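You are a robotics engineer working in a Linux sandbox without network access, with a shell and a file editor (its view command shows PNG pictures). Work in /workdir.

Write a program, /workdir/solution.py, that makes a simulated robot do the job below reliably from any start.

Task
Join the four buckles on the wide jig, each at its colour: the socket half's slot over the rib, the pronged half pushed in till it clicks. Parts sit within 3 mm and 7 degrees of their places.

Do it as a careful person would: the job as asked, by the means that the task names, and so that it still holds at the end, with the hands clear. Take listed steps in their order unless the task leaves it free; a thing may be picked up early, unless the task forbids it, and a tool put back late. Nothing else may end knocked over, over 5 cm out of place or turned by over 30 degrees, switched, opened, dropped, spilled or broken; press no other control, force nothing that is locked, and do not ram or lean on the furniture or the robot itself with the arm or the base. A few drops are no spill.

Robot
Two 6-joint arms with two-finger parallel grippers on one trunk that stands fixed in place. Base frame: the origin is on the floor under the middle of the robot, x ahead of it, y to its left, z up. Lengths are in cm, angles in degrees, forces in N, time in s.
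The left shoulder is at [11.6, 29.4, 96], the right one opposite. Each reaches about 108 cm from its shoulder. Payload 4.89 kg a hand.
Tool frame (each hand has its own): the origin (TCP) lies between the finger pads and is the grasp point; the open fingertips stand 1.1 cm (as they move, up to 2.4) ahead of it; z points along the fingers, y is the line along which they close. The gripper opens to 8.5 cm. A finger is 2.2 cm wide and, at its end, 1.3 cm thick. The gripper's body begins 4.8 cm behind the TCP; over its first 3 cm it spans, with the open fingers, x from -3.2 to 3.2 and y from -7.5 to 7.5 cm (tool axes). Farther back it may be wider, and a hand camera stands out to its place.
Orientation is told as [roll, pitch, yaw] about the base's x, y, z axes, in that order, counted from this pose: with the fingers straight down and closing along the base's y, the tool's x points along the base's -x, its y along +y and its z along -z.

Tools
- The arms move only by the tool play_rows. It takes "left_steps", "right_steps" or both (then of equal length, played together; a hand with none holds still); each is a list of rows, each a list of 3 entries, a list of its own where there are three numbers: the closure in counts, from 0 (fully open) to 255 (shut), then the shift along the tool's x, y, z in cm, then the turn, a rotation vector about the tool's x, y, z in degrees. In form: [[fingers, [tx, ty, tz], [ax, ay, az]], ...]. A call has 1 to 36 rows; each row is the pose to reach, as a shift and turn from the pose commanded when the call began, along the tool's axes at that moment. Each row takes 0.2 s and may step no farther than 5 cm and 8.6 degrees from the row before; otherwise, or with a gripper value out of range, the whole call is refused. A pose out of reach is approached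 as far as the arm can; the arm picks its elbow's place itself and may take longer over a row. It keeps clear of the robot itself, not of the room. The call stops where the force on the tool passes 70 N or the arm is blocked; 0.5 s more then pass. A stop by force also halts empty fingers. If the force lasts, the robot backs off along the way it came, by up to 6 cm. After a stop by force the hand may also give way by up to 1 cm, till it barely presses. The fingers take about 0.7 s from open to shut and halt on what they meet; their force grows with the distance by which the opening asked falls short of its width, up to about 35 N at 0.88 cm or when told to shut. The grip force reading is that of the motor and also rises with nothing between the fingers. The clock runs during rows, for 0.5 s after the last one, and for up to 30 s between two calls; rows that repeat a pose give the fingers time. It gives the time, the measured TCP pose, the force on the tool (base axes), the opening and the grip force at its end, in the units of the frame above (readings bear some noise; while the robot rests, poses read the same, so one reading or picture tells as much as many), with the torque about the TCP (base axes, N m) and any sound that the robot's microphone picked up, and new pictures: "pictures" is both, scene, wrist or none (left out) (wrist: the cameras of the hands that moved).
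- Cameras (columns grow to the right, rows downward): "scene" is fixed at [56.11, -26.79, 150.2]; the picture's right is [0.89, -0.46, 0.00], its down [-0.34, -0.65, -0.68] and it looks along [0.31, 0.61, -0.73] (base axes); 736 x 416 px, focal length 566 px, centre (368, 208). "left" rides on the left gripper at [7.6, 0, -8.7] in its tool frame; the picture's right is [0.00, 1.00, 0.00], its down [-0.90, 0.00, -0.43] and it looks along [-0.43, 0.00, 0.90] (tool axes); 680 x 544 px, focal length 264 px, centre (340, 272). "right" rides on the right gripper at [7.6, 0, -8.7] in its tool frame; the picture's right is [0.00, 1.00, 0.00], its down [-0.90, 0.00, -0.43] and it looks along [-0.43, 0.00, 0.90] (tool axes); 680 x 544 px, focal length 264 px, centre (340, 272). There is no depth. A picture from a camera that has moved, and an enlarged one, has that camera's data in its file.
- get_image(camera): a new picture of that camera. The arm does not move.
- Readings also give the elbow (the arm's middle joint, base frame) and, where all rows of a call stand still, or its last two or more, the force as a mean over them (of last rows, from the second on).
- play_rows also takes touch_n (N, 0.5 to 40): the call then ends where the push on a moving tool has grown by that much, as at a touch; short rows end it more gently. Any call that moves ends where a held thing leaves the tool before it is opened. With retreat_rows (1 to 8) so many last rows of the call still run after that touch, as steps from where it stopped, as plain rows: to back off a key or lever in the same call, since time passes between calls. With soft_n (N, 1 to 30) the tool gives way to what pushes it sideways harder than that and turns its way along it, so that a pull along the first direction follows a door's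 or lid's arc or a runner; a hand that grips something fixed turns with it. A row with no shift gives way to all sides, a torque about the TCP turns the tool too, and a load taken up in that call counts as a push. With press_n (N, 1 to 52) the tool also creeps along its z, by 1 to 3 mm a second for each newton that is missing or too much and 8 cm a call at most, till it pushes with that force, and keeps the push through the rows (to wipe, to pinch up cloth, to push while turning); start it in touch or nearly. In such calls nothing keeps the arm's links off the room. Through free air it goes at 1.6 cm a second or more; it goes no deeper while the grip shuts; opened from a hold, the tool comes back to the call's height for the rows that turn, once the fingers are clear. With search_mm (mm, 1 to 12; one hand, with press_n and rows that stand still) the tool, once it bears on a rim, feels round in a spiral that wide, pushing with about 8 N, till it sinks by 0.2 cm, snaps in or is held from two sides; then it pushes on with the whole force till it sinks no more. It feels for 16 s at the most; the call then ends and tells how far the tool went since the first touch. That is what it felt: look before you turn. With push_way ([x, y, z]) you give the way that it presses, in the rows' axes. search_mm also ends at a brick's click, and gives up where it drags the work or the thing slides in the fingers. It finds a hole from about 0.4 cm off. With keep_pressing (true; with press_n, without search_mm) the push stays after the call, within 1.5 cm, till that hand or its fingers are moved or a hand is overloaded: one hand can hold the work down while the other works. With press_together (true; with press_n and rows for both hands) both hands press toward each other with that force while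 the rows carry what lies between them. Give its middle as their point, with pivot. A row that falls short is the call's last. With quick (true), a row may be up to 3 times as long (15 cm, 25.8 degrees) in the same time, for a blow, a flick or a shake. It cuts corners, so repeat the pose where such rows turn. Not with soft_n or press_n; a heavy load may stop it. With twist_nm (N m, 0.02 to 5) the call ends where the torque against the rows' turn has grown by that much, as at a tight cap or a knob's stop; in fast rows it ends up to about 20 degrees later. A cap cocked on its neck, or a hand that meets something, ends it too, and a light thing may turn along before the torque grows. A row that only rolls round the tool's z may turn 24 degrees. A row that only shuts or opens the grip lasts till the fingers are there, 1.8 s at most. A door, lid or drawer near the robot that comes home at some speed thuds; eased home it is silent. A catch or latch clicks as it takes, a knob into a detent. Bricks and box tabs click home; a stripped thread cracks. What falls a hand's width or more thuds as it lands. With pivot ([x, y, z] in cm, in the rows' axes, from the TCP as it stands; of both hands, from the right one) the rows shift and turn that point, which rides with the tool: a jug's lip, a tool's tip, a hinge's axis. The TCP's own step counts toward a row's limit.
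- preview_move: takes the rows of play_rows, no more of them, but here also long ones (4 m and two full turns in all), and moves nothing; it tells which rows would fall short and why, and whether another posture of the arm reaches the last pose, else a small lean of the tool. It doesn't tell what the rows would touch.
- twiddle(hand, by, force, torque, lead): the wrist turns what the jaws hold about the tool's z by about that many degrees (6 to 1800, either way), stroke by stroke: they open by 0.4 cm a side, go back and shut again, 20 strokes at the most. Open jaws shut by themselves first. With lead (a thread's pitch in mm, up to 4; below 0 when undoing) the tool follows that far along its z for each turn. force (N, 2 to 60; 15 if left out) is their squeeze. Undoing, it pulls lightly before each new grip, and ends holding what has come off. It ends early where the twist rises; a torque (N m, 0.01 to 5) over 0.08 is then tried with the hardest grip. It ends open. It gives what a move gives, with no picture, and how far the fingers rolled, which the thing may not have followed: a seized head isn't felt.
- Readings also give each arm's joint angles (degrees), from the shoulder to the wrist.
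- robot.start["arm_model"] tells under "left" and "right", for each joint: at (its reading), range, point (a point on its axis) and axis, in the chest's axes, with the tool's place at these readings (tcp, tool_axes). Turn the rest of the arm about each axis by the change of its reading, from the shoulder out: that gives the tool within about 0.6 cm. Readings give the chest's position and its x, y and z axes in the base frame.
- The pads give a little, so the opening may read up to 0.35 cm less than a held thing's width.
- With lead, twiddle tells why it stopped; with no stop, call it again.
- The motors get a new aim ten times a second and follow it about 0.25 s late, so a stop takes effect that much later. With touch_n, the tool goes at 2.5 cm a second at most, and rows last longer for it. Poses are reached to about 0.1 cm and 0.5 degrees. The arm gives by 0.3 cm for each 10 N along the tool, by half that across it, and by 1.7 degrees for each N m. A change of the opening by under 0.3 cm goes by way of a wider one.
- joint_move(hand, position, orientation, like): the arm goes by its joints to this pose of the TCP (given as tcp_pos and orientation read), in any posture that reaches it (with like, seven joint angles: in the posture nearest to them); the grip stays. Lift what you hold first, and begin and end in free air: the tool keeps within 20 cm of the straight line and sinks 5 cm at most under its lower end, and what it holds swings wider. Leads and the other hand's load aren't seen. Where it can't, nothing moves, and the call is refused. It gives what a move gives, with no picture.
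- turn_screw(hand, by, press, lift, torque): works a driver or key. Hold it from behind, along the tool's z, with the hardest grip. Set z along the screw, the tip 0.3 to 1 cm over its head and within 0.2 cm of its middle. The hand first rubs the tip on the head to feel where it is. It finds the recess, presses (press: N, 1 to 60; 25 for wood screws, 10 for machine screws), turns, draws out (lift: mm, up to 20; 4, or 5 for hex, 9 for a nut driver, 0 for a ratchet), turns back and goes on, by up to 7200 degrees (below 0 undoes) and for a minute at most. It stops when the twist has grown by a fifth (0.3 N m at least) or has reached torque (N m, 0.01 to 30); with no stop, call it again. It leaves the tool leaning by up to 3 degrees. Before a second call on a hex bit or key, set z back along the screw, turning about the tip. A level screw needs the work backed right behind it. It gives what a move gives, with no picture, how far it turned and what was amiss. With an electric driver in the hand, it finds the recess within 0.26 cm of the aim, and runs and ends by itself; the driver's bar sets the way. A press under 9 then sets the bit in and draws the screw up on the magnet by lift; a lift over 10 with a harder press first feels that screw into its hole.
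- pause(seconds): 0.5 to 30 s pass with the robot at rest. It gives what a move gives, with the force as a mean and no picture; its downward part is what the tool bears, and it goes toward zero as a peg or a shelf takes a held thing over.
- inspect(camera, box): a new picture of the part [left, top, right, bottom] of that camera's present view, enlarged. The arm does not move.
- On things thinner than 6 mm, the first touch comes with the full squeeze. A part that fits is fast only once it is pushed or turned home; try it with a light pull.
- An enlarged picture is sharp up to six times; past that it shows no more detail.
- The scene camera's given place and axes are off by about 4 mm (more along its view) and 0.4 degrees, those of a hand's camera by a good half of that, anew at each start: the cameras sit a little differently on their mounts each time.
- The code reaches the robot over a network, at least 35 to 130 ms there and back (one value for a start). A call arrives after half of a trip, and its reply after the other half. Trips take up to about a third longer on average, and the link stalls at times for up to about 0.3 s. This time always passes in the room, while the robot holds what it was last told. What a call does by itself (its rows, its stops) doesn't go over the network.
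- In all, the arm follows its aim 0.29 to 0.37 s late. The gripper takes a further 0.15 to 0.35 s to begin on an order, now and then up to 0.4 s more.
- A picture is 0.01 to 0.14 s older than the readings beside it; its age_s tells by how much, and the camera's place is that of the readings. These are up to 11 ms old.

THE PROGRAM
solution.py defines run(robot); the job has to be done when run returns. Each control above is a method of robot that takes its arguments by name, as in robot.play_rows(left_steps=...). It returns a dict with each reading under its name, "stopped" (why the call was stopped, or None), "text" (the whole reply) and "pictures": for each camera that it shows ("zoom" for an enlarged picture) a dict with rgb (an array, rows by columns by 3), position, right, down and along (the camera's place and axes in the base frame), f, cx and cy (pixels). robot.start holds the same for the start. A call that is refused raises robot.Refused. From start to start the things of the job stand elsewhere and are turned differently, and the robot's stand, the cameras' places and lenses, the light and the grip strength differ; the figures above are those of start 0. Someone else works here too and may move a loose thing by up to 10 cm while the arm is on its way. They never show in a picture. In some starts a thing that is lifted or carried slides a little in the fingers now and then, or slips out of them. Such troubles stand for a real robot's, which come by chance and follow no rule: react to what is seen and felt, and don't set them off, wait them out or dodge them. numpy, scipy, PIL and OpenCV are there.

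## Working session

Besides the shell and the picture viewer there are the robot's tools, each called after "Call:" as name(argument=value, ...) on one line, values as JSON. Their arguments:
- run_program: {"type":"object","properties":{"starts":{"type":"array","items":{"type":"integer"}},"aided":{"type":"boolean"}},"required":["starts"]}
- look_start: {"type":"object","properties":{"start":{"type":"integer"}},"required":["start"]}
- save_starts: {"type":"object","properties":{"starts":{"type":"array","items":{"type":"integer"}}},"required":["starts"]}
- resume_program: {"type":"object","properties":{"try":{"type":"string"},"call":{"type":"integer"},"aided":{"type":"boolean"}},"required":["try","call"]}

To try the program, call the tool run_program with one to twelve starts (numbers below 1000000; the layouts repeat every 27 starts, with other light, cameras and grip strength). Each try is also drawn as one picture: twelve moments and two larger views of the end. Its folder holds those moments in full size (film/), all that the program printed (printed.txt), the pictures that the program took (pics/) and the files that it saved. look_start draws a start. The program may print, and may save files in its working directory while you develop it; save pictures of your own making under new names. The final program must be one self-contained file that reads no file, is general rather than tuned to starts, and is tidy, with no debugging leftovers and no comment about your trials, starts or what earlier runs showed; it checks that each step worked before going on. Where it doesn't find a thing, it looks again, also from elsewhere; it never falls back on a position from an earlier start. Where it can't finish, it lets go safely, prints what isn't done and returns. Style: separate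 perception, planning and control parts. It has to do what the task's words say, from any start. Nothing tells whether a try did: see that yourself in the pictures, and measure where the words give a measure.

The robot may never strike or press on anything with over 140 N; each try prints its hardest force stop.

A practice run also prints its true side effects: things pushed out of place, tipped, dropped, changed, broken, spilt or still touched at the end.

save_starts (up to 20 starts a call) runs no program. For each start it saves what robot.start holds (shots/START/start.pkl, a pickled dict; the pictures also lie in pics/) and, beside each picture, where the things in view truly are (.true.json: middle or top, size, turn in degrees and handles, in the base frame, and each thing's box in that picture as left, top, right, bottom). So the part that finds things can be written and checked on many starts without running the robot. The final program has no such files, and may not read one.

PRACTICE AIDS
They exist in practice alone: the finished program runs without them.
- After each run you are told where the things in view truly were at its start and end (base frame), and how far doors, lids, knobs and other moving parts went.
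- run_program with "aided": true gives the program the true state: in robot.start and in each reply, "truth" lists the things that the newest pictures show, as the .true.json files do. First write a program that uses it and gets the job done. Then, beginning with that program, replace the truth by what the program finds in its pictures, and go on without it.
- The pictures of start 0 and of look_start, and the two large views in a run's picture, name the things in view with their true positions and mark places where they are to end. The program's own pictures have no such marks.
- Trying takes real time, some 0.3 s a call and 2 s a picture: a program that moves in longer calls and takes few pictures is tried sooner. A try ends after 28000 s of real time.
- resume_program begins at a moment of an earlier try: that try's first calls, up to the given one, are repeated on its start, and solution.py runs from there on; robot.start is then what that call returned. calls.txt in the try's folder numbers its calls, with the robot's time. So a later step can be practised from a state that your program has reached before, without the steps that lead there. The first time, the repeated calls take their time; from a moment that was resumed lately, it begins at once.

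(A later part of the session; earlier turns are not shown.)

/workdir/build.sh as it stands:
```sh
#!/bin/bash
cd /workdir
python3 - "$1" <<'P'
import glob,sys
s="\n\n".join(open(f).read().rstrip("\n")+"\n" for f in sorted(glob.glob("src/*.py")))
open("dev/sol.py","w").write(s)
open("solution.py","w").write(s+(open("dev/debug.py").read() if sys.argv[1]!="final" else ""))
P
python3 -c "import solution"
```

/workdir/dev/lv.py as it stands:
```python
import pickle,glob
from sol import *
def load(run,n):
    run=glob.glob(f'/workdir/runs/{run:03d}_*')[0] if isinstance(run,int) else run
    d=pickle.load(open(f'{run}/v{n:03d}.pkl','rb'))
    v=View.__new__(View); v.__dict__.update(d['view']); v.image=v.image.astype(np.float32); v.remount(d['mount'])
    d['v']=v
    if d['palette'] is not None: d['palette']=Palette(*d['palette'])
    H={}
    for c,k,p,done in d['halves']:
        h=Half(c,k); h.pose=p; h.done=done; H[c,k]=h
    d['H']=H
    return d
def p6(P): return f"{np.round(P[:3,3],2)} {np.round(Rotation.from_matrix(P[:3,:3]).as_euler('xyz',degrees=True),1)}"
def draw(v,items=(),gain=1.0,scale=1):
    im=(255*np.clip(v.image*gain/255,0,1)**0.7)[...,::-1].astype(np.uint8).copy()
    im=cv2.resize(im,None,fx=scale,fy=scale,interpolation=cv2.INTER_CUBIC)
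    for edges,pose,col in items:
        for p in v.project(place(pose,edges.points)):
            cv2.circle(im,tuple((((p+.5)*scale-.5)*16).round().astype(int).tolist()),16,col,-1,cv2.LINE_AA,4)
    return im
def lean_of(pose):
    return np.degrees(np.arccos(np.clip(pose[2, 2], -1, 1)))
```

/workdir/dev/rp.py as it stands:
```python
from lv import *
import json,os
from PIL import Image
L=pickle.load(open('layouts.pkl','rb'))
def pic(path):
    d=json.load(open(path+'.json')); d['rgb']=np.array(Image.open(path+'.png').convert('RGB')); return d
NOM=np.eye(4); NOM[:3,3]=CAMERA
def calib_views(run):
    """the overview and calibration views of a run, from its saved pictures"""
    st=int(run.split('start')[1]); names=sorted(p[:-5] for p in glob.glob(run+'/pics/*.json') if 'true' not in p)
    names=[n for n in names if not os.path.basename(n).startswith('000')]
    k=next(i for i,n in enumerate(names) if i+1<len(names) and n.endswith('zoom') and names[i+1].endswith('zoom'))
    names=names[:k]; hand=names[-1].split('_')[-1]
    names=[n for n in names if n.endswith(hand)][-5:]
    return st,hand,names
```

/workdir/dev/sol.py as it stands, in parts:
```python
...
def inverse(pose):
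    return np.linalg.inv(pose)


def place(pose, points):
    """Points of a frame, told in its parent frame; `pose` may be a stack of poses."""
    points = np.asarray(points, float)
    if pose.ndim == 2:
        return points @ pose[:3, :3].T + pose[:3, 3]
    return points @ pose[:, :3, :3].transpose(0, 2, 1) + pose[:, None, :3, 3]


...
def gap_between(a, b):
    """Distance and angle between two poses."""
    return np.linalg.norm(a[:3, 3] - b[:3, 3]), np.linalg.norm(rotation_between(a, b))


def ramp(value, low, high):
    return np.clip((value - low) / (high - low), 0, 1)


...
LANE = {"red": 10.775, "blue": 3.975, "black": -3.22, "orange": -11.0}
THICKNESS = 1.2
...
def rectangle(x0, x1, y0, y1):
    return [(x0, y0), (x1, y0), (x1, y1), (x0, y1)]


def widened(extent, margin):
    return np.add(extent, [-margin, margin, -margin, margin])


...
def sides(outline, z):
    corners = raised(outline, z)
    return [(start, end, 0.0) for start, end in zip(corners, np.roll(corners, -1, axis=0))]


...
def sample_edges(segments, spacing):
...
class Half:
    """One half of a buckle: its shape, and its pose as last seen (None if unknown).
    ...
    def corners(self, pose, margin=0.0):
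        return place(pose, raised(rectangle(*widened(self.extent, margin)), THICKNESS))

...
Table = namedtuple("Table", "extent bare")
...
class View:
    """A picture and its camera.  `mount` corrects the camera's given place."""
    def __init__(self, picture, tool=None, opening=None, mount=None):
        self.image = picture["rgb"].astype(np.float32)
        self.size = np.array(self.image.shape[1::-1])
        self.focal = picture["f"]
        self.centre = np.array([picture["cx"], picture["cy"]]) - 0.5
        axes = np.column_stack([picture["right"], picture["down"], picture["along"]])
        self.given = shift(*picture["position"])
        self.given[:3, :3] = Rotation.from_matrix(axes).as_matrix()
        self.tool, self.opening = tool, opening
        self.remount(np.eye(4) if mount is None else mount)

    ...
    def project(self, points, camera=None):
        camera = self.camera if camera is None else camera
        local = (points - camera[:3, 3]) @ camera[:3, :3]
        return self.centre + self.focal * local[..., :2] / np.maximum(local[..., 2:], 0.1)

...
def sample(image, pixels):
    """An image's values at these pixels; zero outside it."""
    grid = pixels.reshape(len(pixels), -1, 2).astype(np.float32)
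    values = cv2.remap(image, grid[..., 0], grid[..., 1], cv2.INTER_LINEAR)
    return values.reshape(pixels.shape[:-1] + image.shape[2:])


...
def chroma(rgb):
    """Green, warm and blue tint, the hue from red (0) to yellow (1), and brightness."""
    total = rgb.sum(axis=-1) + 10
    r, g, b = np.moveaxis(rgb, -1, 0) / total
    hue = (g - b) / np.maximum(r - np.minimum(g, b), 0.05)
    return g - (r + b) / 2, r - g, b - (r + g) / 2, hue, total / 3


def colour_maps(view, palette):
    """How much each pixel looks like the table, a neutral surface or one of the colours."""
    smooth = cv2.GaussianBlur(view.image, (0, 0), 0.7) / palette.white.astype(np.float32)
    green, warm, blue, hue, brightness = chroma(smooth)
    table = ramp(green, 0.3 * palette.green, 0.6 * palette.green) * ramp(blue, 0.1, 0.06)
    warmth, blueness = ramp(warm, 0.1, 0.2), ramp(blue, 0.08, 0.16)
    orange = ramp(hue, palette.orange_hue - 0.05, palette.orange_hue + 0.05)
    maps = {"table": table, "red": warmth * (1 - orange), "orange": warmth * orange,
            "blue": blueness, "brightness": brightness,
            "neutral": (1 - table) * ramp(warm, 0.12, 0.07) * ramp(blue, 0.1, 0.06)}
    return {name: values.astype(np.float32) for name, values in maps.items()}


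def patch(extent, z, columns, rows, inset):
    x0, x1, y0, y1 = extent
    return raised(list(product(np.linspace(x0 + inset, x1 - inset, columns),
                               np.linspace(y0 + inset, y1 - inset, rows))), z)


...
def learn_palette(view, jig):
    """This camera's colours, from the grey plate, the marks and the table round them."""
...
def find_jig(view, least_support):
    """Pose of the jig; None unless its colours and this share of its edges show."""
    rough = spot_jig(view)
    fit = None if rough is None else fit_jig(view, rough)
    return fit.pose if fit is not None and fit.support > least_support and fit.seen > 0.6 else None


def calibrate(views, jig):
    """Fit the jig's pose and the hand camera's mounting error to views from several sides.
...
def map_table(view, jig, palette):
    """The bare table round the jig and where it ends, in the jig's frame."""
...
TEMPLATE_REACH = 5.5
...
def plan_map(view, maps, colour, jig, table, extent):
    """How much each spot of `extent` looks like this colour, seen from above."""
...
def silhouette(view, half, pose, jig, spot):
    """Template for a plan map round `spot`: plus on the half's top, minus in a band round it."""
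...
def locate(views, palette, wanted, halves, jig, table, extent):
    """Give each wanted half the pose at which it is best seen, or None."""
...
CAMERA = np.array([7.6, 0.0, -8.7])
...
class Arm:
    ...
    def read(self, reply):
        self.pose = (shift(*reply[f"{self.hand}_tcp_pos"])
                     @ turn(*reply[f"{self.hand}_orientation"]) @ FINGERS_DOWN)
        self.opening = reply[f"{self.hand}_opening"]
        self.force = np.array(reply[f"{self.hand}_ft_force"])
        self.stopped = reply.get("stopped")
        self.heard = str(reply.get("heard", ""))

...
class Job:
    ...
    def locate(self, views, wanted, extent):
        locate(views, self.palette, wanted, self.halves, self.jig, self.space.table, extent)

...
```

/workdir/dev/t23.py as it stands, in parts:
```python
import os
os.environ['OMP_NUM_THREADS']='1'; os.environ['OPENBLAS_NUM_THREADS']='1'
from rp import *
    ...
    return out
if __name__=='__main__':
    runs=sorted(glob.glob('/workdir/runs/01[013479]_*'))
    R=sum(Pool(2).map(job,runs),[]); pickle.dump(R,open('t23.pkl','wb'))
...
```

```bash
cd /workdir/dev; cat > t30.py <<'E'
# cache: calibrated first-survey views of every run
import os
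os.environ['OMP_NUM_THREADS']='1'; os.environ['OPENBLAS_NUM_THREADS']='1'
from rp import *
from multiprocessing import Pool
cam=np.eye(4); cam[:3,3]=CAMERA; cam[:3,:3]=Rotation.from_euler('xyz',[-25.4,0,90],degrees=True).as_matrix()
def mk(p,mount=None):
    v=View(p); return View(p,v.given@inverse(cam),8.52,mount)
def job(run):
    try: st,hand,names=calib_views(run)
    except StopIteration: return None
    true=L[st%27]['jig']
    N=[n for n in names if np.linalg.norm(np.array(pic(n)['position'])-true[:3,3])<52 and pic(n)['along'][2]<-0.75]
    V=[mk(pic(n)) for n in N]
    j0=find_jig(V[0],0.6)
    if j0 is None: return None
    fit,m=calibrate(V,j0)
    alln=sorted(p[:-5] for p in glob.glob(run+'/pics/*.json') if 'true' not in p)
    k=alln.index(N[-1])
    zooms=[n for n in alln[k+1:k+3]]
    return dict(run=run,st=st,over=N[0],jig=fit.pose,mount=m,zooms=zooms,err=gap_between(fit.pose,true))
if __name__=='__main__':
    runs=sorted(glob.glob('/workdir/runs/01[013479]_*')+glob.glob('/workdir/runs/02*_*'))
    R=[r for r in Pool(2).map(job,runs) if r]; pickle.dump(R,open('t30.pkl','wb')); print(len(runs),len(R),max(r['err'][0] for r in R))
E
time python3 t30.py
cat > t31.py <<'E'
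from t30 import *
R=pickle.load(open('t30.pkl','rb'))
def tops(h):
    g=patch(h.extent,THICKNESS,40,30,0.15)
    def ins(poly,m): return np.array([cv2.pointPolygonTest(np.array(poly,np.float32),(float(x),float(y)),True)>m for x,y,_ in g])
    k=ins(h.body,0.2)
    for s in h.slots: k&=~ins(s,-0.2)
    return g[k]
H={(c,k):Half(c,k) for c in LANE for k in('socket','pronged')}; T={k:tops(h) for k,h in H.items()}
rows=[]
for r in R:
    o=mk(pic(r['over']),r['mount']); pal=learn_palette(o,r['jig']); tr=L[r['st']%27]
    for z in r['zooms']:
        v=mk(pic(z),r['mount'])
        for k,h in H.items():
            P=r['jig']@inverse(tr['jig'])@tr['parts'][k]
            px=v.project(place(P,T[k]))
            if (px<3).any() or (px>v.size-3).any() or sample(v.clear,px).min()<0.9: continue
            c=np.median(sample(v.image,px),0)
            ring=v.project(place(P,sample_edges(sides(rectangle(*widened(h.extent,1.2)),0),0.5).points))
            t=np.median(sample(v.image,ring),0)
            rows.append((os.path.basename(r['run']),k,c,t,pal))
pickle.dump(rows,open('t31.pkl','wb'))
for c in LANE:
    S=[x for x in rows if x[1][0]==c]
    S.sort(key=lambda x:-x[2].sum())
    print(c,len(S))
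    for x in S[:7]+S[-4:]: print('   ',x[0],x[1][1],x[2].round(),'table',x[3].round(),'white',x[4].white.round(2),round(x[4].green,3),round(x[4].orange_hue,2))
E
time python3 t31.py
```

```text
100 99 0.2636292128201234
red 284
    023_start50020 socket [255. 114. 108.] table [143. 189. 158.] white [0.99 1.01 1.  ] 0.059 0.22
    023_start50020 pronged [255. 106. 102.] table [143. 189. 156.] white [0.99 1.01 1.  ] 0.059 0.22
    023_start50020 socket [255. 105. 100.] table [115. 148. 127.] white [0.99 1.01 1.  ] 0.059 0.22
    019_start410 pronged [255. 100.  91.] table [127. 165. 137.] white [1.03 1.03 0.94] 0.068 0.16
    019_start410 socket [250.  95.  86.] table [120. 154. 128.] white [1.03 1.03 0.94] 0.068 0.16
    013_start17 pronged [236.  83.  75.] table [111. 151. 124.] white [1.   1.04 0.96] 0.072 0.18
    021_start417 pronged [241.  75.  64.] table [100. 138. 108.] white [0.96 1.03 1.  ] 0.07 0.17
    019_start406 socket [119.  44.  41.] table [50. 74. 63.] white [0.95 1.03 1.02] 0.082 0.15
    011_start21 pronged [120.  40.  36.] table [52. 72. 61.] white [0.98 1.01 1.01] 0.075 0.17
    023_start50015 socket [118.  41.  36.] table [49. 70. 57.] white [0.98 1.04 0.98] 0.076 0.17
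    023_start50015 socket [115.  40.  36.] table [48. 68. 56.] white [0.98 1.04 0.98] 0.076 0.17
blue 195
    023_start50020 pronged [117. 166. 254.] table [132. 168. 147.] white [0.99 1.01 1.  ] 0.059 0.22
    017_start310 pronged [ 89. 116. 185.] table [ 99. 131. 114.] white [0.98 1.03 0.99] 0.061 0.17
    021_start413 pronged [ 98. 119. 170.] table [103. 130. 108.] white [1.   1.03 0.97] 0.071 0.17
    023_start50020 socket [ 82. 112. 190.] table [118. 151. 124.] white [0.99 1.01 1.  ] 0.059 0.22
    019_start410 socket [ 78. 113. 193.] table [101. 138. 112.] white [1.03 1.03 0.94] 0.068 0.16
    017_start305 pronged [ 84. 113. 184.] table [ 90. 125. 116.] white [0.94 1.02 1.03] 0.071 0.16
    011_start1 pronged [ 81. 117. 182.] table [ 98. 134. 110.] white [1.   1.04 0.95] 0.072 0.17
    023_start50012 socket [37. 55. 95.] table [47. 66. 53.] white [1.01 1.03 0.96] 0.076 0.17
    019_start406 socket [34. 55. 99.] table [41. 61. 53.] white [0.95 1.03 1.02] 0.082 0.15
    023_start50015 socket [33. 54. 97.] table [41. 64. 51.] white [0.98 1.04 0.98] 0.076 0.17
    013_start35 socket [35. 53. 96.] table [44. 64. 54.] white [0.97 1.02 1.01] 0.066 0.16
black 193
    023_start50020 pronged [110. 105. 103.] table [159. 210. 170.] white [0.99 1.01 1.  ] 0.059 0.22
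    023_start50020 socket [105. 102. 101.] table [132. 174. 146.] white [0.99 1.01 1.  ] 0.059 0.22
    019_start410 pronged [93. 91. 87.] table [122. 164. 134.] white [1.03 1.03 0.94] 0.068 0.16
    011_start1 socket [81. 79. 71.] table [ 95. 128. 100.] white [1.   1.04 0.95] 0.072 0.17
    021_start417 pronged [78. 76. 68.] table [ 96. 131. 101.] white [0.96 1.03 1.  ] 0.07 0.17
    022_start50001 pronged [77. 76. 68.] table [103. 143. 110.] white [1.05 1.04 0.91] 0.07 0.2
    022_start50001 socket [77. 75. 67.] table [ 93. 124.  96.] white [1.05 1.04 0.91] 0.07 0.2
    023_start50015 socket [41. 43. 42.] table [55. 81. 67.] white [0.98 1.04 0.98] 0.076 0.17
    010_start0 pronged [45. 42. 37.] table [57. 78. 59.] white [1.05 1.03 0.93] 0.065 0.17
    023_start50012 socket [43. 42. 39.] table [52. 72. 57.] white [1.01 1.03 0.96] 0.076 0.17
    022_start425 pronged [36. 38. 39.] table [47. 73. 63.] white [0.96 1.02 1.02] 0.077 0.15
orange 291
    023_start50020 pronged [255. 226. 163.] table [172. 216. 189.] white [0.99 1.01 1.  ] 0.059 0.22
    023_start50020 pronged [255. 210. 150.] table [160. 201. 176.] white [0.99 1.01 1.  ] 0.059 0.22
    019_start410 pronged [255. 178. 118.] table [137. 173. 145.] white [1.03 1.03 0.94] 0.068 0.16
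    013_start17 pronged [255. 163. 107.] table [122. 160. 134.] white [1.   1.04 0.96] 0.072 0.18
    014_start28 pronged [252. 153. 116.] table [107. 147. 137.] white [0.94 1.02 1.04] 0.068 0.15
    023_start50020 socket [255. 174.  86.] table [135. 178. 147.] white [0.99 1.01 1.  ] 0.059 0.22
    013_start16 pronged [255. 151. 103.] table [111. 147. 130.] white [0.96 1.02 1.02] 0.072 0.16
    022_start425 socket [158.  78.  36.] table [54. 81. 70.] white [0.96 1.02 1.02] 0.077 0.15
    023_start50015 socket [159.  76.  31.] table [53. 79. 64.] white [0.98 1.04 0.98] 0.076 0.17
    019_start406 socket [154.  77.  34.] table [55. 80. 70.] white [0.95 1.03 1.02] 0.082 0.15
    023_start50012 socket [160.  74.  31.] table [55. 73. 58.] white [1.01 1.03 0.96] 0.076 0.17
real	2m49.383s
user	4m21.399s
sys	0m46.070s

real	0m9.597s
user	0m8.084s
sys	0m0.739s
```

```bash
cd /workdir/dev; cat > t32.py <<'E'
# silhouette score at the true place, for classifier variants and exposure gains
from t30 import *
import sol,sys
R=pickle.load(open('t30.pkl','rb'))
H={(c,k):Half(c,k) for c in LANE for k in('socket','pronged')}
old=sol.colour_maps
def variant(lo,hi,clip):
    def f(view,palette):
        raw=cv2.GaussianBlur(view.image,(0,0),0.7); smooth=raw/palette.white.astype(np.float32)
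        green,warm,blue,hue,brightness=chroma(smooth)
        amber=(smooth[...,0]-smooth[...,2])/(3*brightness)
        if clip: warmth=np.maximum(ramp(warm,0.1,0.2),ramp(raw[...,0],235,250)*ramp(amber,lo,hi))
        else: warmth=ramp(amber,lo,hi)*ramp(warm,-0.04,-0.01)
        table=ramp(green,0.3*palette.green,0.6*palette.green)*ramp(blue,0.1,0.06)*(1-warmth)
        blueness=ramp(blue,0.08,0.16); orange=ramp(hue,palette.orange_hue-0.05,palette.orange_hue+0.05)
        maps={"table":table,"red":warmth*(1-orange),"orange":warmth*orange,"blue":blueness,"brightness":brightness,
            "neutral":(1-table)*(1-warmth)*ramp(warm,0.12,0.07)*ramp(blue,0.1,0.06)}
        return {k:v.astype(np.float32) for k,v in maps.items()}
    return f
VAR={'old':old,'clip':variant(0.03,0.08,True),'amber':variant(0.05,0.12,False),'amber2':variant(0.07,0.17,False)}
def gained(n,g):
    p=pic(n); p['rgb']=np.clip(p['rgb']*g,0,255).round(); return p
def job(r):
    out=[]; tr=L[r['st']%27]; jig=r['jig']
    for g in(0.6,1,1.15,1.3):
        o=mk(gained(r['over'],g),r['mount']); pal=learn_palette(o,jig); T=Table((-60,4.8,-60,60),None)
        V=[mk(gained(z,g),r['mount']) for z in r['zooms']]
        for name,f in VAR.items():
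            M=[f(v,pal) for v in V]
            for k,h in H.items():
                P=jig@inverse(tr['jig'])@tr['parts'][k]; best=-1
                for v,m in zip(V,M):
                    px=v.project(h.corners(P))
                    if (px<3).any() or (px>v.size-3).any() or sample(v.clear,px).min()<0.9: continue
                    x,y,_=place(inverse(jig)@P,h.middle); spot=np.array([x,y])
                    lk=plan_map(v,m,h.colour,jig,T,widened((x,x,y,y),TEMPLATE_REACH+0.8))
                    best=max(best,cv2.matchTemplate(lk,silhouette(v,h,P,jig,spot),cv2.TM_CCORR).max())
                if best>-1: out.append((os.path.basename(r['run']),g,name,k,float(best)))
    return out
if __name__=='__main__':
    A=sum(Pool(2).map(job,R),[]); pickle.dump(A,open('t32.pkl','wb'))
    for g in(0.6,1,1.15,1.3):
        for name in VAR:
            s=f'{g:4} {name:7}'
            for c in LANE:
                S=np.sort([a[4] for a in A if a[1]==g and a[2]==name and a[3][0]==c]); s+=f' | {c} {S[:3].round(2)} {np.median(S):.2f}'
            print(s)
    print([a for a in A if a[1]==1 and a[2]=='clip' and a[4]<0.6])
E
time python3 t32.py
```

```text
 0.6 old     | red [0.77 0.82 0.87] 0.95 | blue [0.9 0.9 0.9] 0.95 | black [0.84 0.84 0.85] 0.94 | orange [0.23 0.61 0.75] 0.94
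 0.6 clip    | red [0.77 0.82 0.87] 0.95 | blue [0.9 0.9 0.9] 0.95 | black [0.84 0.84 0.85] 0.94 | orange [0.23 0.61 0.75] 0.94
 0.6 amber   | red [0.77 0.82 0.88] 0.95 | blue [0.9 0.9 0.9] 0.95 | black [0.84 0.84 0.85] 0.94 | orange [0.8  0.82 0.82] 0.90
 0.6 amber2  | red [0.77 0.82 0.88] 0.95 | blue [0.9 0.9 0.9] 0.95 | black [0.84 0.84 0.85] 0.94 | orange [0.82 0.84 0.85] 0.92
   1 old     | red [0.87 0.89 0.89] 0.95 | blue [0.9 0.9 0.9] 0.95 | black [0.84 0.84 0.84] 0.94 | orange [0.24 0.63 0.78] 0.94
   1 clip    | red [0.87 0.89 0.89] 0.95 | blue [0.9 0.9 0.9] 0.95 | black [0.84 0.84 0.84] 0.94 | orange [0.8  0.82 0.84] 0.95
   1 amber   | red [0.88 0.88 0.89] 0.95 | blue [0.9 0.9 0.9] 0.95 | black [0.84 0.84 0.84] 0.94 | orange [0.8  0.82 0.82] 0.90
   1 amber2  | red [0.88 0.89 0.89] 0.95 | blue [0.9 0.9 0.9] 0.95 | black [0.84 0.84 0.84] 0.94 | orange [0.82 0.84 0.84] 0.92
1.15 old     | red [0.87 0.89 0.89] 0.95 | blue [0.8 0.9 0.9] 0.95 | black [0.83 0.84 0.84] 0.94 | orange [0.15 0.2  0.41] 0.94
1.15 clip    | red [0.87 0.89 0.89] 0.95 | blue [0.8 0.9 0.9] 0.95 | black [0.83 0.84 0.84] 0.94 | orange [0.83 0.83 0.84] 0.94
1.15 amber   | red [0.88 0.88 0.89] 0.95 | blue [0.8 0.9 0.9] 0.95 | black [0.83 0.84 0.84] 0.94 | orange [0.81 0.82 0.82] 0.90
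1.15 amber2  | red [0.87 0.89 0.89] 0.95 | blue [0.8 0.9 0.9] 0.95 | black [0.83 0.84 0.84] 0.94 | orange [0.61 0.84 0.84] 0.92
 1.3 old     | red [0.87 0.89 0.89] 0.95 | blue [0.61 0.9  0.9 ] 0.95 | black [0.84 0.84 0.84] 0.94 | orange [0.05 0.08 0.19] 0.93
 1.3 clip    | red [0.87 0.89 0.89] 0.95 | blue [0.61 0.9  0.9 ] 0.95 | black [0.84 0.84 0.84] 0.94 | orange [0.76 0.81 0.81] 0.94
 1.3 amber   | red [0.88 0.88 0.89] 0.95 | blue [0.61 0.9  0.9 ] 0.95 | black [0.84 0.84 0.84] 0.94 | orange [0.53 0.81 0.82] 0.90
 1.3 amber2  | red [0.87 0.89 0.89] 0.95 | blue [0.61 0.9  0.9 ] 0.95 | black [0.84 0.84 0.84] 0.94 | orange [0.3  0.84 0.84] 0.92
[]
real	2m4.475s
user	3m37.576s
sys	0m11.840s
```

```bash
cd /workdir; cp dev/sol.py dev/sol_v2.py; python3 - <<'E'
p='src/b_perception.py'; s=open(p).read()
s=s.replace('''    return g - (r + b) / 2, r - g, b - (r + g) / 2, hue, total / 3''','''    return g - (r + b) / 2, r - b, b - (r + g) / 2, hue, total / 3''')
old=s[s.index('    smooth = cv2.GaussianBlur(view.image, (0, 0), 0.7) / palette'):s.index('    orange = ramp(hue')]
new='''    smooth = cv2.GaussianBlur(view.image, (0, 0), 0.7)
    green, warm, blue, hue, brightness = chroma(smooth / palette.white.astype(np.float32))
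    # An overexposed spot keeps only a part of its tint.
    boost = 1 + ramp(smooth.max(axis=-1), 235, 250)
    warmth, blueness = ramp(boost * warm, 0.08, 0.18), ramp(boost * blue, 0.08, 0.16)
    table = ramp(green, 0.3 * palette.green, 0.6 * palette.green) * ramp(blue, 0.1, 0.06) * (1 - warmth)
'''
s=s.replace(old,new); open(p,'w').write(s)
E
./build.sh dev; cd dev; sed -i "s/^VAR=.*/import sol_v2; VAR={'old':sol_v2.colour_maps,'clip':sol.colour_maps}/" t32.py; time python3 t32.py
```

```text
 0.6 old     | red [0.77 0.82 0.87] 0.95 | blue [0.9 0.9 0.9] 0.95 | black [0.84 0.84 0.85] 0.94 | orange [0.23 0.61 0.75] 0.94
 0.6 clip    | red [0.77 0.82 0.87] 0.95 | blue [0.9 0.9 0.9] 0.95 | black [0.84 0.84 0.85] 0.94 | orange [0.81 0.82 0.85] 0.93
   1 old     | red [0.87 0.89 0.89] 0.95 | blue [0.9 0.9 0.9] 0.95 | black [0.84 0.84 0.84] 0.94 | orange [0.24 0.63 0.78] 0.94
   1 clip    | red [0.87 0.89 0.89] 0.95 | blue [0.9 0.9 0.9] 0.95 | black [0.84 0.84 0.84] 0.94 | orange [0.82 0.85 0.85] 0.92
1.15 old     | red [0.87 0.89 0.89] 0.95 | blue [0.8 0.9 0.9] 0.95 | black [0.83 0.84 0.84] 0.94 | orange [0.15 0.2  0.41] 0.94
1.15 clip    | red [0.87 0.89 0.89] 0.95 | blue [0.9 0.9 0.9] 0.95 | black [0.83 0.84 0.84] 0.94 | orange [0.85 0.85 0.85] 0.92
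 1.3 old     | red [0.87 0.89 0.89] 0.95 | blue [0.61 0.9  0.9 ] 0.95 | black [0.84 0.84 0.84] 0.94 | orange [0.05 0.08 0.19] 0.93
 1.3 clip    | red [0.87 0.89 0.89] 0.95 | blue [0.9 0.9 0.9] 0.95 | black [0.84 0.84 0.84] 0.94 | orange [0.74 0.85 0.85] 0.92
[]
real	1m2.444s
user	1m53.224s
sys	0m5.978s
```

```bash
cd /workdir/dev; time python3 t19.py
```

```text
scene 70 true 67 lowest [(9, 0.63, 1.0, 0.5), (303, 0.63, 1.0, 1.0), (211, 0.75, 1.0, 2.2), (204, 0.76, 1.0, 0.3), (218, 0.78, 1.0, 0.3), (219, 0.79, 1.0, 0.6), (232, 0.81, 1.0, 0.2), (234, 0.83, 1.0, 1.5), (20, 0.84, 1.0, 0.8), (237, 0.85, 1.0, 1.1)] least seen [(0, 0.93, 1.0, 1.5), (1, 1.0, 1.0, 0.8), (2, 0.94, 1.0, 0.4), (3, 0.92, 1.0, 0.6), (4, 0.95, 1.0, 1.2)]
    false [(302, 0.69, 1.0, 11.5), (22, 0.45, 1.0, 40.9), (210, 0.39, 1.0, 20.6)]
hand 140 true 52 lowest [(213, 0.8, 1.0, 0.6), (211, 0.83, 0.77, 0.6), (214, 0.83, 0.97, 0.8), (13, 0.85, 0.79, 0.5), (237, 0.86, 1.0, 0.3), (228, 0.87, 1.0, 0.6), (402, 0.88, 0.79, 0.6), (215, 0.89, 0.68, 0.6), (225, 0.89, 0.88, 0.7), (205, 0.9, 0.98, 0.2)] least seen [(12, 0.98, 0.67, 0.6), (25, 0.99, 0.67, 0.5), (215, 0.89, 0.68, 0.6), (202, 0.99, 0.77, 0.3), (204, 0.91, 0.77, 0.7)]
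    false [(216, 0.59, 0.65, 14.9), (13, 0.52, 0.95, 26.4), (9, 0.49, 0.77, 46.0), (208, 0.48, 0.65, 19.7), (205, 0.46, 1.0, 48.0), (5, 0.43, 0.95, 34.9), (222, 0.43, 0.93, 33.0), (226, 0.43, 0.79, 39.8)]
views 32 true 13 lowest [(316, 0.85, 1.0, 0.5), (301, 0.89, 1.0, 0.4), (324, 0.93, 1.0, 0.5), (32, 0.94, 1.0, 0.7), (36, 0.95, 1.0, 1.2), (29, 0.96, 1.0, 0.4), (38, 0.97, 1.0, 0.6), (304, 0.97, 1.0, 0.3), (33, 0.98, 1.0, 0.5), (34, 0.98, 1.0, 0.7)] least seen [(29, 0.96, 1.0, 0.4), (32, 0.94, 1.0, 0.7), (33, 0.98, 1.0, 0.5), (34, 0.98, 1.0, 0.7), (36, 0.95, 1.0, 1.2)]
    false [(36, 0.5, 1.0, 42.8), (306, 0.5, 0.97, 51.1), (34, 0.47, 1.0, 55.6), (29, 0.46, 1.0, 49.5), (300, 0.46, 1.0, 41.9), (32, 0.44, 1.0, 45.6), (33, 0.44, 1.0, 57.7), (40, 0.44, 0.94, 34.6)]
overlook_jig 51 true 51 lowest [(40, 0.89, 0.95, 0.2), (2, 0.92, 1.0, 0.2), (301, 0.92, 1.0, 0.3), (6, 0.93, 0.96, 0.5), (13, 0.94, 1.0, 0.4), (35, 0.94, 0.99, 0.4), (324, 0.95, 1.0, 0.4), (31, 0.96, 1.0, 0.4), (32, 0.97, 1.0, 0.5), (34, 0.97, 1.0, 0.5)] least seen [(302, 1.0, 0.76, 0.7), (20, 1.0, 0.88, 0.3), (11, 1.0, 0.95, 0.4), (28, 1.0, 0.95, 0.8), (40, 0.89, 0.95, 0.2)]
    false []
no start picture passes [9, 302, 219]
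real	1m23.373s
user	2m8.203s
sys	0m25.292s
```

```bash
cd /workdir/dev; cat > t33.py <<'E'
# jig finding, table map and full survey under exposure gains
from t30 import *
import sol,sol_v2,sys,time
R=pickle.load(open('t30.pkl','rb'))
def gained(n,g):
    p=pic(n); p['rgb']=np.clip(p['rgb']*g,0,255).round(); return p
def job(a):
    r,g=a; tr=L[r['st']%27]; jig=r['jig']
    o=mk(gained(r['over'],g),r['mount']); j=find_jig(o,0.6)
    pal=learn_palette(o,jig); T=map_table(o,jig,pal)
    o1=mk(pic(r['over']),r['mount']); T0=sol_v2.map_table(o1,jig,sol_v2.learn_palette(o1,jig))
    V=[mk(gained(z,g),r['mount']) for z in r['zooms']]
    H=[Half(c,k) for k in('socket','pronged') for c in LANE]
    t=time.process_time(); locate(V,pal,H,H,jig,T,T.extent); t=time.process_time()-t
    bad=[]
    for h in H:
        P=jig@inverse(tr['jig'])@tr['parts'][h.colour,h.kind]
        if h.pose is None: bad.append((h.name,None))
        else:
            d,an=gap_between(P,h.pose)
            if d>0.5 or an>5: bad.append((h.name,round(float(d),1),round(float(an))))
    return os.path.basename(r['run']),g,j is not None and gap_between(j,jig)[0]<1.5,float(abs(np.subtract(T.extent,T0.extent)).max()),round(t),bad
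if __name__=='__main__':
    br=[np.median(pic(r['zooms'][0])['rgb'][...,1]) for r in R]; o=np.argsort(br)
    J=[(r,1) for r in R]+[(R[i],1.25) for i in o[-12:]]+[(R[i],0.65) for i in o[:10]]
    A=Pool(2).map(job,J,1); pickle.dump(A,open('t33.pkl','wb'))
    print(len(A),'time',np.percentile([a[4] for a in A],[50,90,100]))
    for a in A:
        if not a[2] or a[3]>1 or a[5]: print(a)
E
nohup python3 t33.py > t33.out 2>&1 &
sleep 570; cat t33.out
```

```text
(no output)
```

```bash
cd /workdir/dev; for i in $(seq 56); do pgrep -f t33.py >/dev/null || break; sleep 10; done; cat t33.out
```

```text
(no output)
```

```bash
cd /workdir/dev; for i in $(seq 56); do [ -s t33.out ] && break; sleep 10; done; cat t33.out; ps aux | grep t33 | head
```

```text
121 time [17. 25. 49.]
('010_start15', 1, np.True_, 0.0, 20, [('red pronged half', 0.3, 8)])
('010_start9', 1, np.True_, 0.0, 25, [('orange pronged half', 0.2, 9)])
('011_start1', 1, np.True_, 0.0, 25, [('orange pronged half', 0.5, 10)])
('011_start10', 1, np.True_, 0.0, 15, [('red pronged half', 0.2, 8)])
('011_start2', 1, np.True_, 0.0, 17, [('red pronged half', 0.5, 8)])
('011_start3', 1, np.True_, 0.5, 27, [('red pronged half', 0.2, 8)])
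('011_start4', 1, np.True_, 0.0, 24, [('orange pronged half', 0.5, 9)])
('011_start6', 1, np.True_, 0.0, 30, [('orange pronged half', 0.3, 9)])
('013_start16', 1, np.True_, 0.0, 21, [('red pronged half', 0.2, 8)])
('013_start18', 1, np.True_, 0.0, 22, [('orange pronged half', 0.4, 9)])
('013_start4', 1, np.True_, 0.0, 21, [('orange pronged half', 0.5, 11)])
('013_start5', 1, np.True_, 0.0, 14, [('red pronged half', 0.3, 10)])
('014_start28', 1, np.True_, 0.0, 23, [('orange pronged half', 0.6, 11)])
('014_start29', 1, np.True_, 0.0, 23, [('red pronged half', 0.2, 8)])
('014_start30', 1, np.True_, 0.0, 16, [('red pronged half', 0.3, 6)])
('014_start31', 1, np.True_, 0.0, 24, [('orange pronged half', 0.4, 10)])
('014_start33', 1, np.True_, 0.0, 25, [('orange pronged half', 0.2, 9)])
('014_start36', 1, np.True_, 0.0, 23, [('orange pronged half', 0.4, 9)])
('014_start40', 1, np.True_, 0.0, 0, [('red socket half', None), ('blue socket half', None), ('black socket half', None), ('orange socket half', None), ('red pronged half', None), ('blue pronged half', None), ('black pronged half', None), ('orange pronged half', None)])
('017_start300', 1, np.True_, 0.0, 15, [('red pronged half', 0.1, 7)])
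('017_start301', 1, np.True_, 0.0, 25, [('orange pronged half', 0.4, 11)])
('017_start303', 1, np.True_, 0.0, 21, [('orange pronged half', 0.2, 9)])
('017_start305', 1, np.True_, 0.0, 24, [('orange pronged half', 0.3, 9)])
('017_start306', 1, np.True_, 0.0, 26, [('orange pronged half', 0.4, 9)])
('017_start307', 1, np.True_, 0.0, 14, [('red pronged half', 0.2, 7)])
('017_start310', 1, np.True_, 0.0, 24, [('orange pronged half', 0.2, 6)])
('019_start406', 1, np.True_, 0.0, 24, [('orange pronged half', 0.5, 9)])
('019_start407', 1, np.True_, 0.0, 18, [('red pronged half', 0.4, 9)])
('019_start409', 1, np.True_, 0.0, 21, [('orange pronged half', 0.5, 9)])
('021_start413', 1, np.True_, 0.0, 21, [('orange pronged half', 0.3, 8)])
('021_start420', 1, np.True_, 0.0, 19, [('red pronged half', 0.3, 9)])
('021_start421', 1, np.True_, 0.0, 16, [('red pronged half', 0.2, 7)])
('022_start423', 1, np.True_, 0.0, 24, [('orange pronged half', 0.4, 9)])
('022_start50004', 1, np.True_, 0.5, 30, [('orange pronged half', 0.2, 6)])
('022_start50005', 1, np.True_, 0.0, 24, [('orange pronged half', 0.6, 13)])
('022_start50006', 1, np.True_, 0.0, 23, [('red pronged half', 0.3, 8)])
('022_start50007', 1, np.True_, 0.0, 16, [('red pronged half', 0.2, 8)])
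('022_start50008', 1, np.True_, 0.0, 23, [('orange pronged half', 0.5, 10)])
('023_start50009', 1, np.True_, 0.0, 15, [('red pronged half', 0.2, 9)])
('023_start50010', 1, np.True_, 0.0, 22, [('orange pronged half', 0.3, 9)])
('023_start50012', 1, np.True_, 0.0, 27, [('orange pronged half', 0.3, 9)])
('023_start50013', 1, np.True_, 0.0, 26, [('orange pronged half', 0.5, 10)])
('023_start50014', 1, np.True_, 0.0, 15, [('red pronged half', 0.5, 5)])
('023_start50019', 1, np.True_, 0.0, 18, [('red pronged half', 0.3, 9)])
('023_start50020', 1, np.True_, 0.0, 19, [('red pronged half', 0.4, 5)])
('023_start50010', 1.25, np.True_, 0.0, 22, [('orange pronged half', 0.4, 10)])
('019_start410', 1.25, np.True_, 0.0, 34, [('orange pronged half', 0.5, 6)])
('017_start310', 1.25, np.True_, 0.0, 25, [('orange pronged half', 0.1, 5)])
('014_start28', 1.25, np.True_, 0.0, 23, [('orange pronged half', 0.6, 10)])
('011_start1', 1.25, np.True_, 0.0, 23, [('orange pronged half', 0.5, 11)])
('023_start50020', 1.25, np.True_, 2.0, 28, [])
('023_start50012', 0.65, np.True_, 0.5, 26, [('orange pronged half', 0.3, 9)])
('010_start15', 0.65, np.True_, 0.0, 15, [('red pronged half', 0.3, 8)])
('014_start29', 0.65, np.True_, 0.0, 18, [('red pronged half', 0.5, 9)])
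('019_start406', 0.65, np.True_, 0.0, 19, [('orange pronged half', 0.5, 9)])
('017_start301', 0.65, np.True_, 0.0, 23, [('orange pronged half', 0.4, 11)])
agent     7013  0.0  0.0   4320  2636 ?        S    14:36   0:00 grep t33
```

```bash
cd /workdir/dev; python3 - <<'E'
import pickle
R=pickle.load(open('t30.pkl','rb'))
r=[r for r in R if r['run'].endswith('014_start40')][0]; print(r['over'],r['zooms'])
E
ls ../runs/014_start40/pics | grep png | head -24 | tr '\n' ' '; head -30 ../runs/014_start40/calls.txt | tr '\n' ';'; head -30 ../runs/014_start40/log.txt
```

```text
/workdir/runs/014_start40/pics/011_left ['/workdir/runs/014_start40/pics/024_zoom', '/workdir/runs/014_start40/pics/025_zoom']
000_left.png 000_right.png 000_scene.png 003_scene.png 005_left.png 009_left.png 011_left.png 014_left.png 018_left.png 020_left.png 024_zoom.png 025_zoom.png 028_zoom.png 038_zoom.png 044_zoom.png 047_zoom.png 062_zoom.png 064_zoom.png 065_zoom.png 068_zoom.png 071_zoom.png 086_zoom.png 088_zoom.png 089_zoom.png 1 1.4 s play_rows;2 3.5 s play_rows;3 3.5 s get_image;4 5.5 s play_rows;5 5.6 s get_image;6 6.8 s play_rows;7 10.7 s play_rows;8 10.8 s get_image;9 14.2 s play_rows;10 14.4 s get_image;11 17.6 s play_rows;12 17.6 s get_image;13 22.4 s play_rows;14 23.7 s play_rows;15 23.8 s get_image;16 27.3 s play_rows;17 27.4 s get_image;18 32.5 s play_rows;19 33.8 s play_rows;20 33.9 s inspect;21 33.9 s inspect;22 49.8 s play_rows;23 49.8 s inspect;24 52.6 s play_rows;25 54.2 s play_rows;26 55.3 s play_rows;27 57.2 s play_rows;28 58.5 s play_rows;29 60.6 s play_rows;30 62.4 s play_rows;INJECT blind; really True
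INJECT blind; really False
INJECT blind; really False
INJECT blind; really True
spot True
spot True
calib 0.96 0.86 5
JIG [95.59, 27.47, 73.89] [0.0, 0.0, 0.2] mount [-0.07, -0.05, -0.33] [0.0, 0.2, -0.1] table [-35.0, 4.8, -37.5, 29.5] Palette(white=array([0.99256265, 1.0231308 , 0.9843065 ], dtype=float32), green=np.float32(0.063170254), orange_hue=0.16783344745635986) views 6
  survey red socket half [-14.21, -3.71, 0.0] [0.0, 0.0, 21.8]
  survey blue socket half [-7.92, 18.07, 0.0] [0.0, 0.0, 5.9]
  survey black socket half [-17.13, -18.14, 0.0] [0.0, 0.0, 24.2]
  survey orange socket half [-13.0, 2.87, 0.0] [0.0, 0.0, -6.1]
  survey red pronged half [-15.27, 11.65, 0.0] [0.0, 0.0, -12.4]
  survey blue pronged half [-27.82, -17.96, 0.0] [0.0, 0.0, -15.1]
  survey black pronged half [-27.35, 12.85, 0.0] [0.0, 0.0, -19.0]
  survey orange pronged half [-25.61, -6.29, 0.0] [0.0, 0.0, -5.3]
   examine v9 red socket half [-14.24, -3.72, 0.0] [0.0, 0.0, 21.8] moved [-0.03, 0.01, 0.0] [0.0, 0.0, -0.0]
t=49.8 == red socket half 0/10/c0.6 final
   picked op 3.4 off [-0.02, 0.0, -0.01]
   held v10 [-0.01, 0.01, -0.02] [-0.1, 0.3, -0.0] sup 0.99 0.88
   lower -0.02 from [0.0, 0.05, 1.29] [-0.1, -0.2, 0.0] to [-0.03, 0.07, -0.02] [-0.2, 0.2, -0.0] F [-1.3, -0.8, 7.9]
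   check v11 red socket half True [-0.0, 0.09, 0.0] [0.0, 0.0, -0.0] sup 1.0 1.0
   examine v12 blue socket half [-7.86, 18.04, 0.0] [0.0, 0.0, 5.8] moved [0.06, -0.03, 0.0] [0.0, 0.0, -0.1]
t=76.4 == blue socket half -90/-20/c2.0 final
   picked op 4.69 off [-0.03, 0.0, 0.0]
INJECT drop at [-7.67, 15.68, 2.8] [0.2, -0.2, 4.8]
blue socket half: it is not between the fingers
   check v13 red socket half True [-0.04, 0.08, 0.0] [0.0, 0.0, -0.0] sup 0.98 1.0
      sight v15 blue socket half [('T', 0.92, 0.84), ('L', 0.92, 0.67), ('T', 0.89, 0.67), ('L', 0.89, 0.5)]
  survey blue socket half [-8.69, 17.31, 0.83] [-9.3, 6.2, 11.7]
```

```bash
cd /workdir; ./build.sh final; cp solution.py dev/final_v3.py; md5sum solution.py; diff dev/final_v2.py solution.py; awk 'length>108' solution.py | head
```

```text
78c194e380a11984311c43b4f954af61  solution.py
330c330
<     return g - (r + b) / 2, r - g, b - (r + g) / 2, hue, total / 3
---
>     return g - (r + b) / 2, r - b, b - (r + g) / 2, hue, total / 3
335,338c335,340
<     smooth = cv2.GaussianBlur(view.image, (0, 0), 0.7) / palette.white.astype(np.float32)
<     green, warm, blue, hue, brightness = chroma(smooth)
<     table = ramp(green, 0.3 * palette.green, 0.6 * palette.green) * ramp(blue, 0.1, 0.06)
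<     warmth, blueness = ramp(warm, 0.1, 0.2), ramp(blue, 0.08, 0.16)
---
>     smooth = cv2.GaussianBlur(view.image, (0, 0), 0.7)
>     green, warm, blue, hue, brightness = chroma(smooth / palette.white.astype(np.float32))
>     # An overexposed spot keeps only a part of its tint.
>     boost = 1 + ramp(smooth.max(axis=-1), 235, 250)
>     warmth, blueness = ramp(boost * warm, 0.08, 0.18), ramp(boost * blue, 0.08, 0.16)
>     table = ramp(green, 0.3 * palette.green, 0.6 * palette.green) * ramp(blue, 0.1, 0.06) * (1 - warmth)
        if not (self.gripping(grasp) and self.arm.move(self.holding_at(home @ shift(-0.6)), 0.2, touch_n=8)):
                view = self.arm.look_at(np.vstack([half.corners(half.home(self.jig), 1.0) for half in pair]))
```

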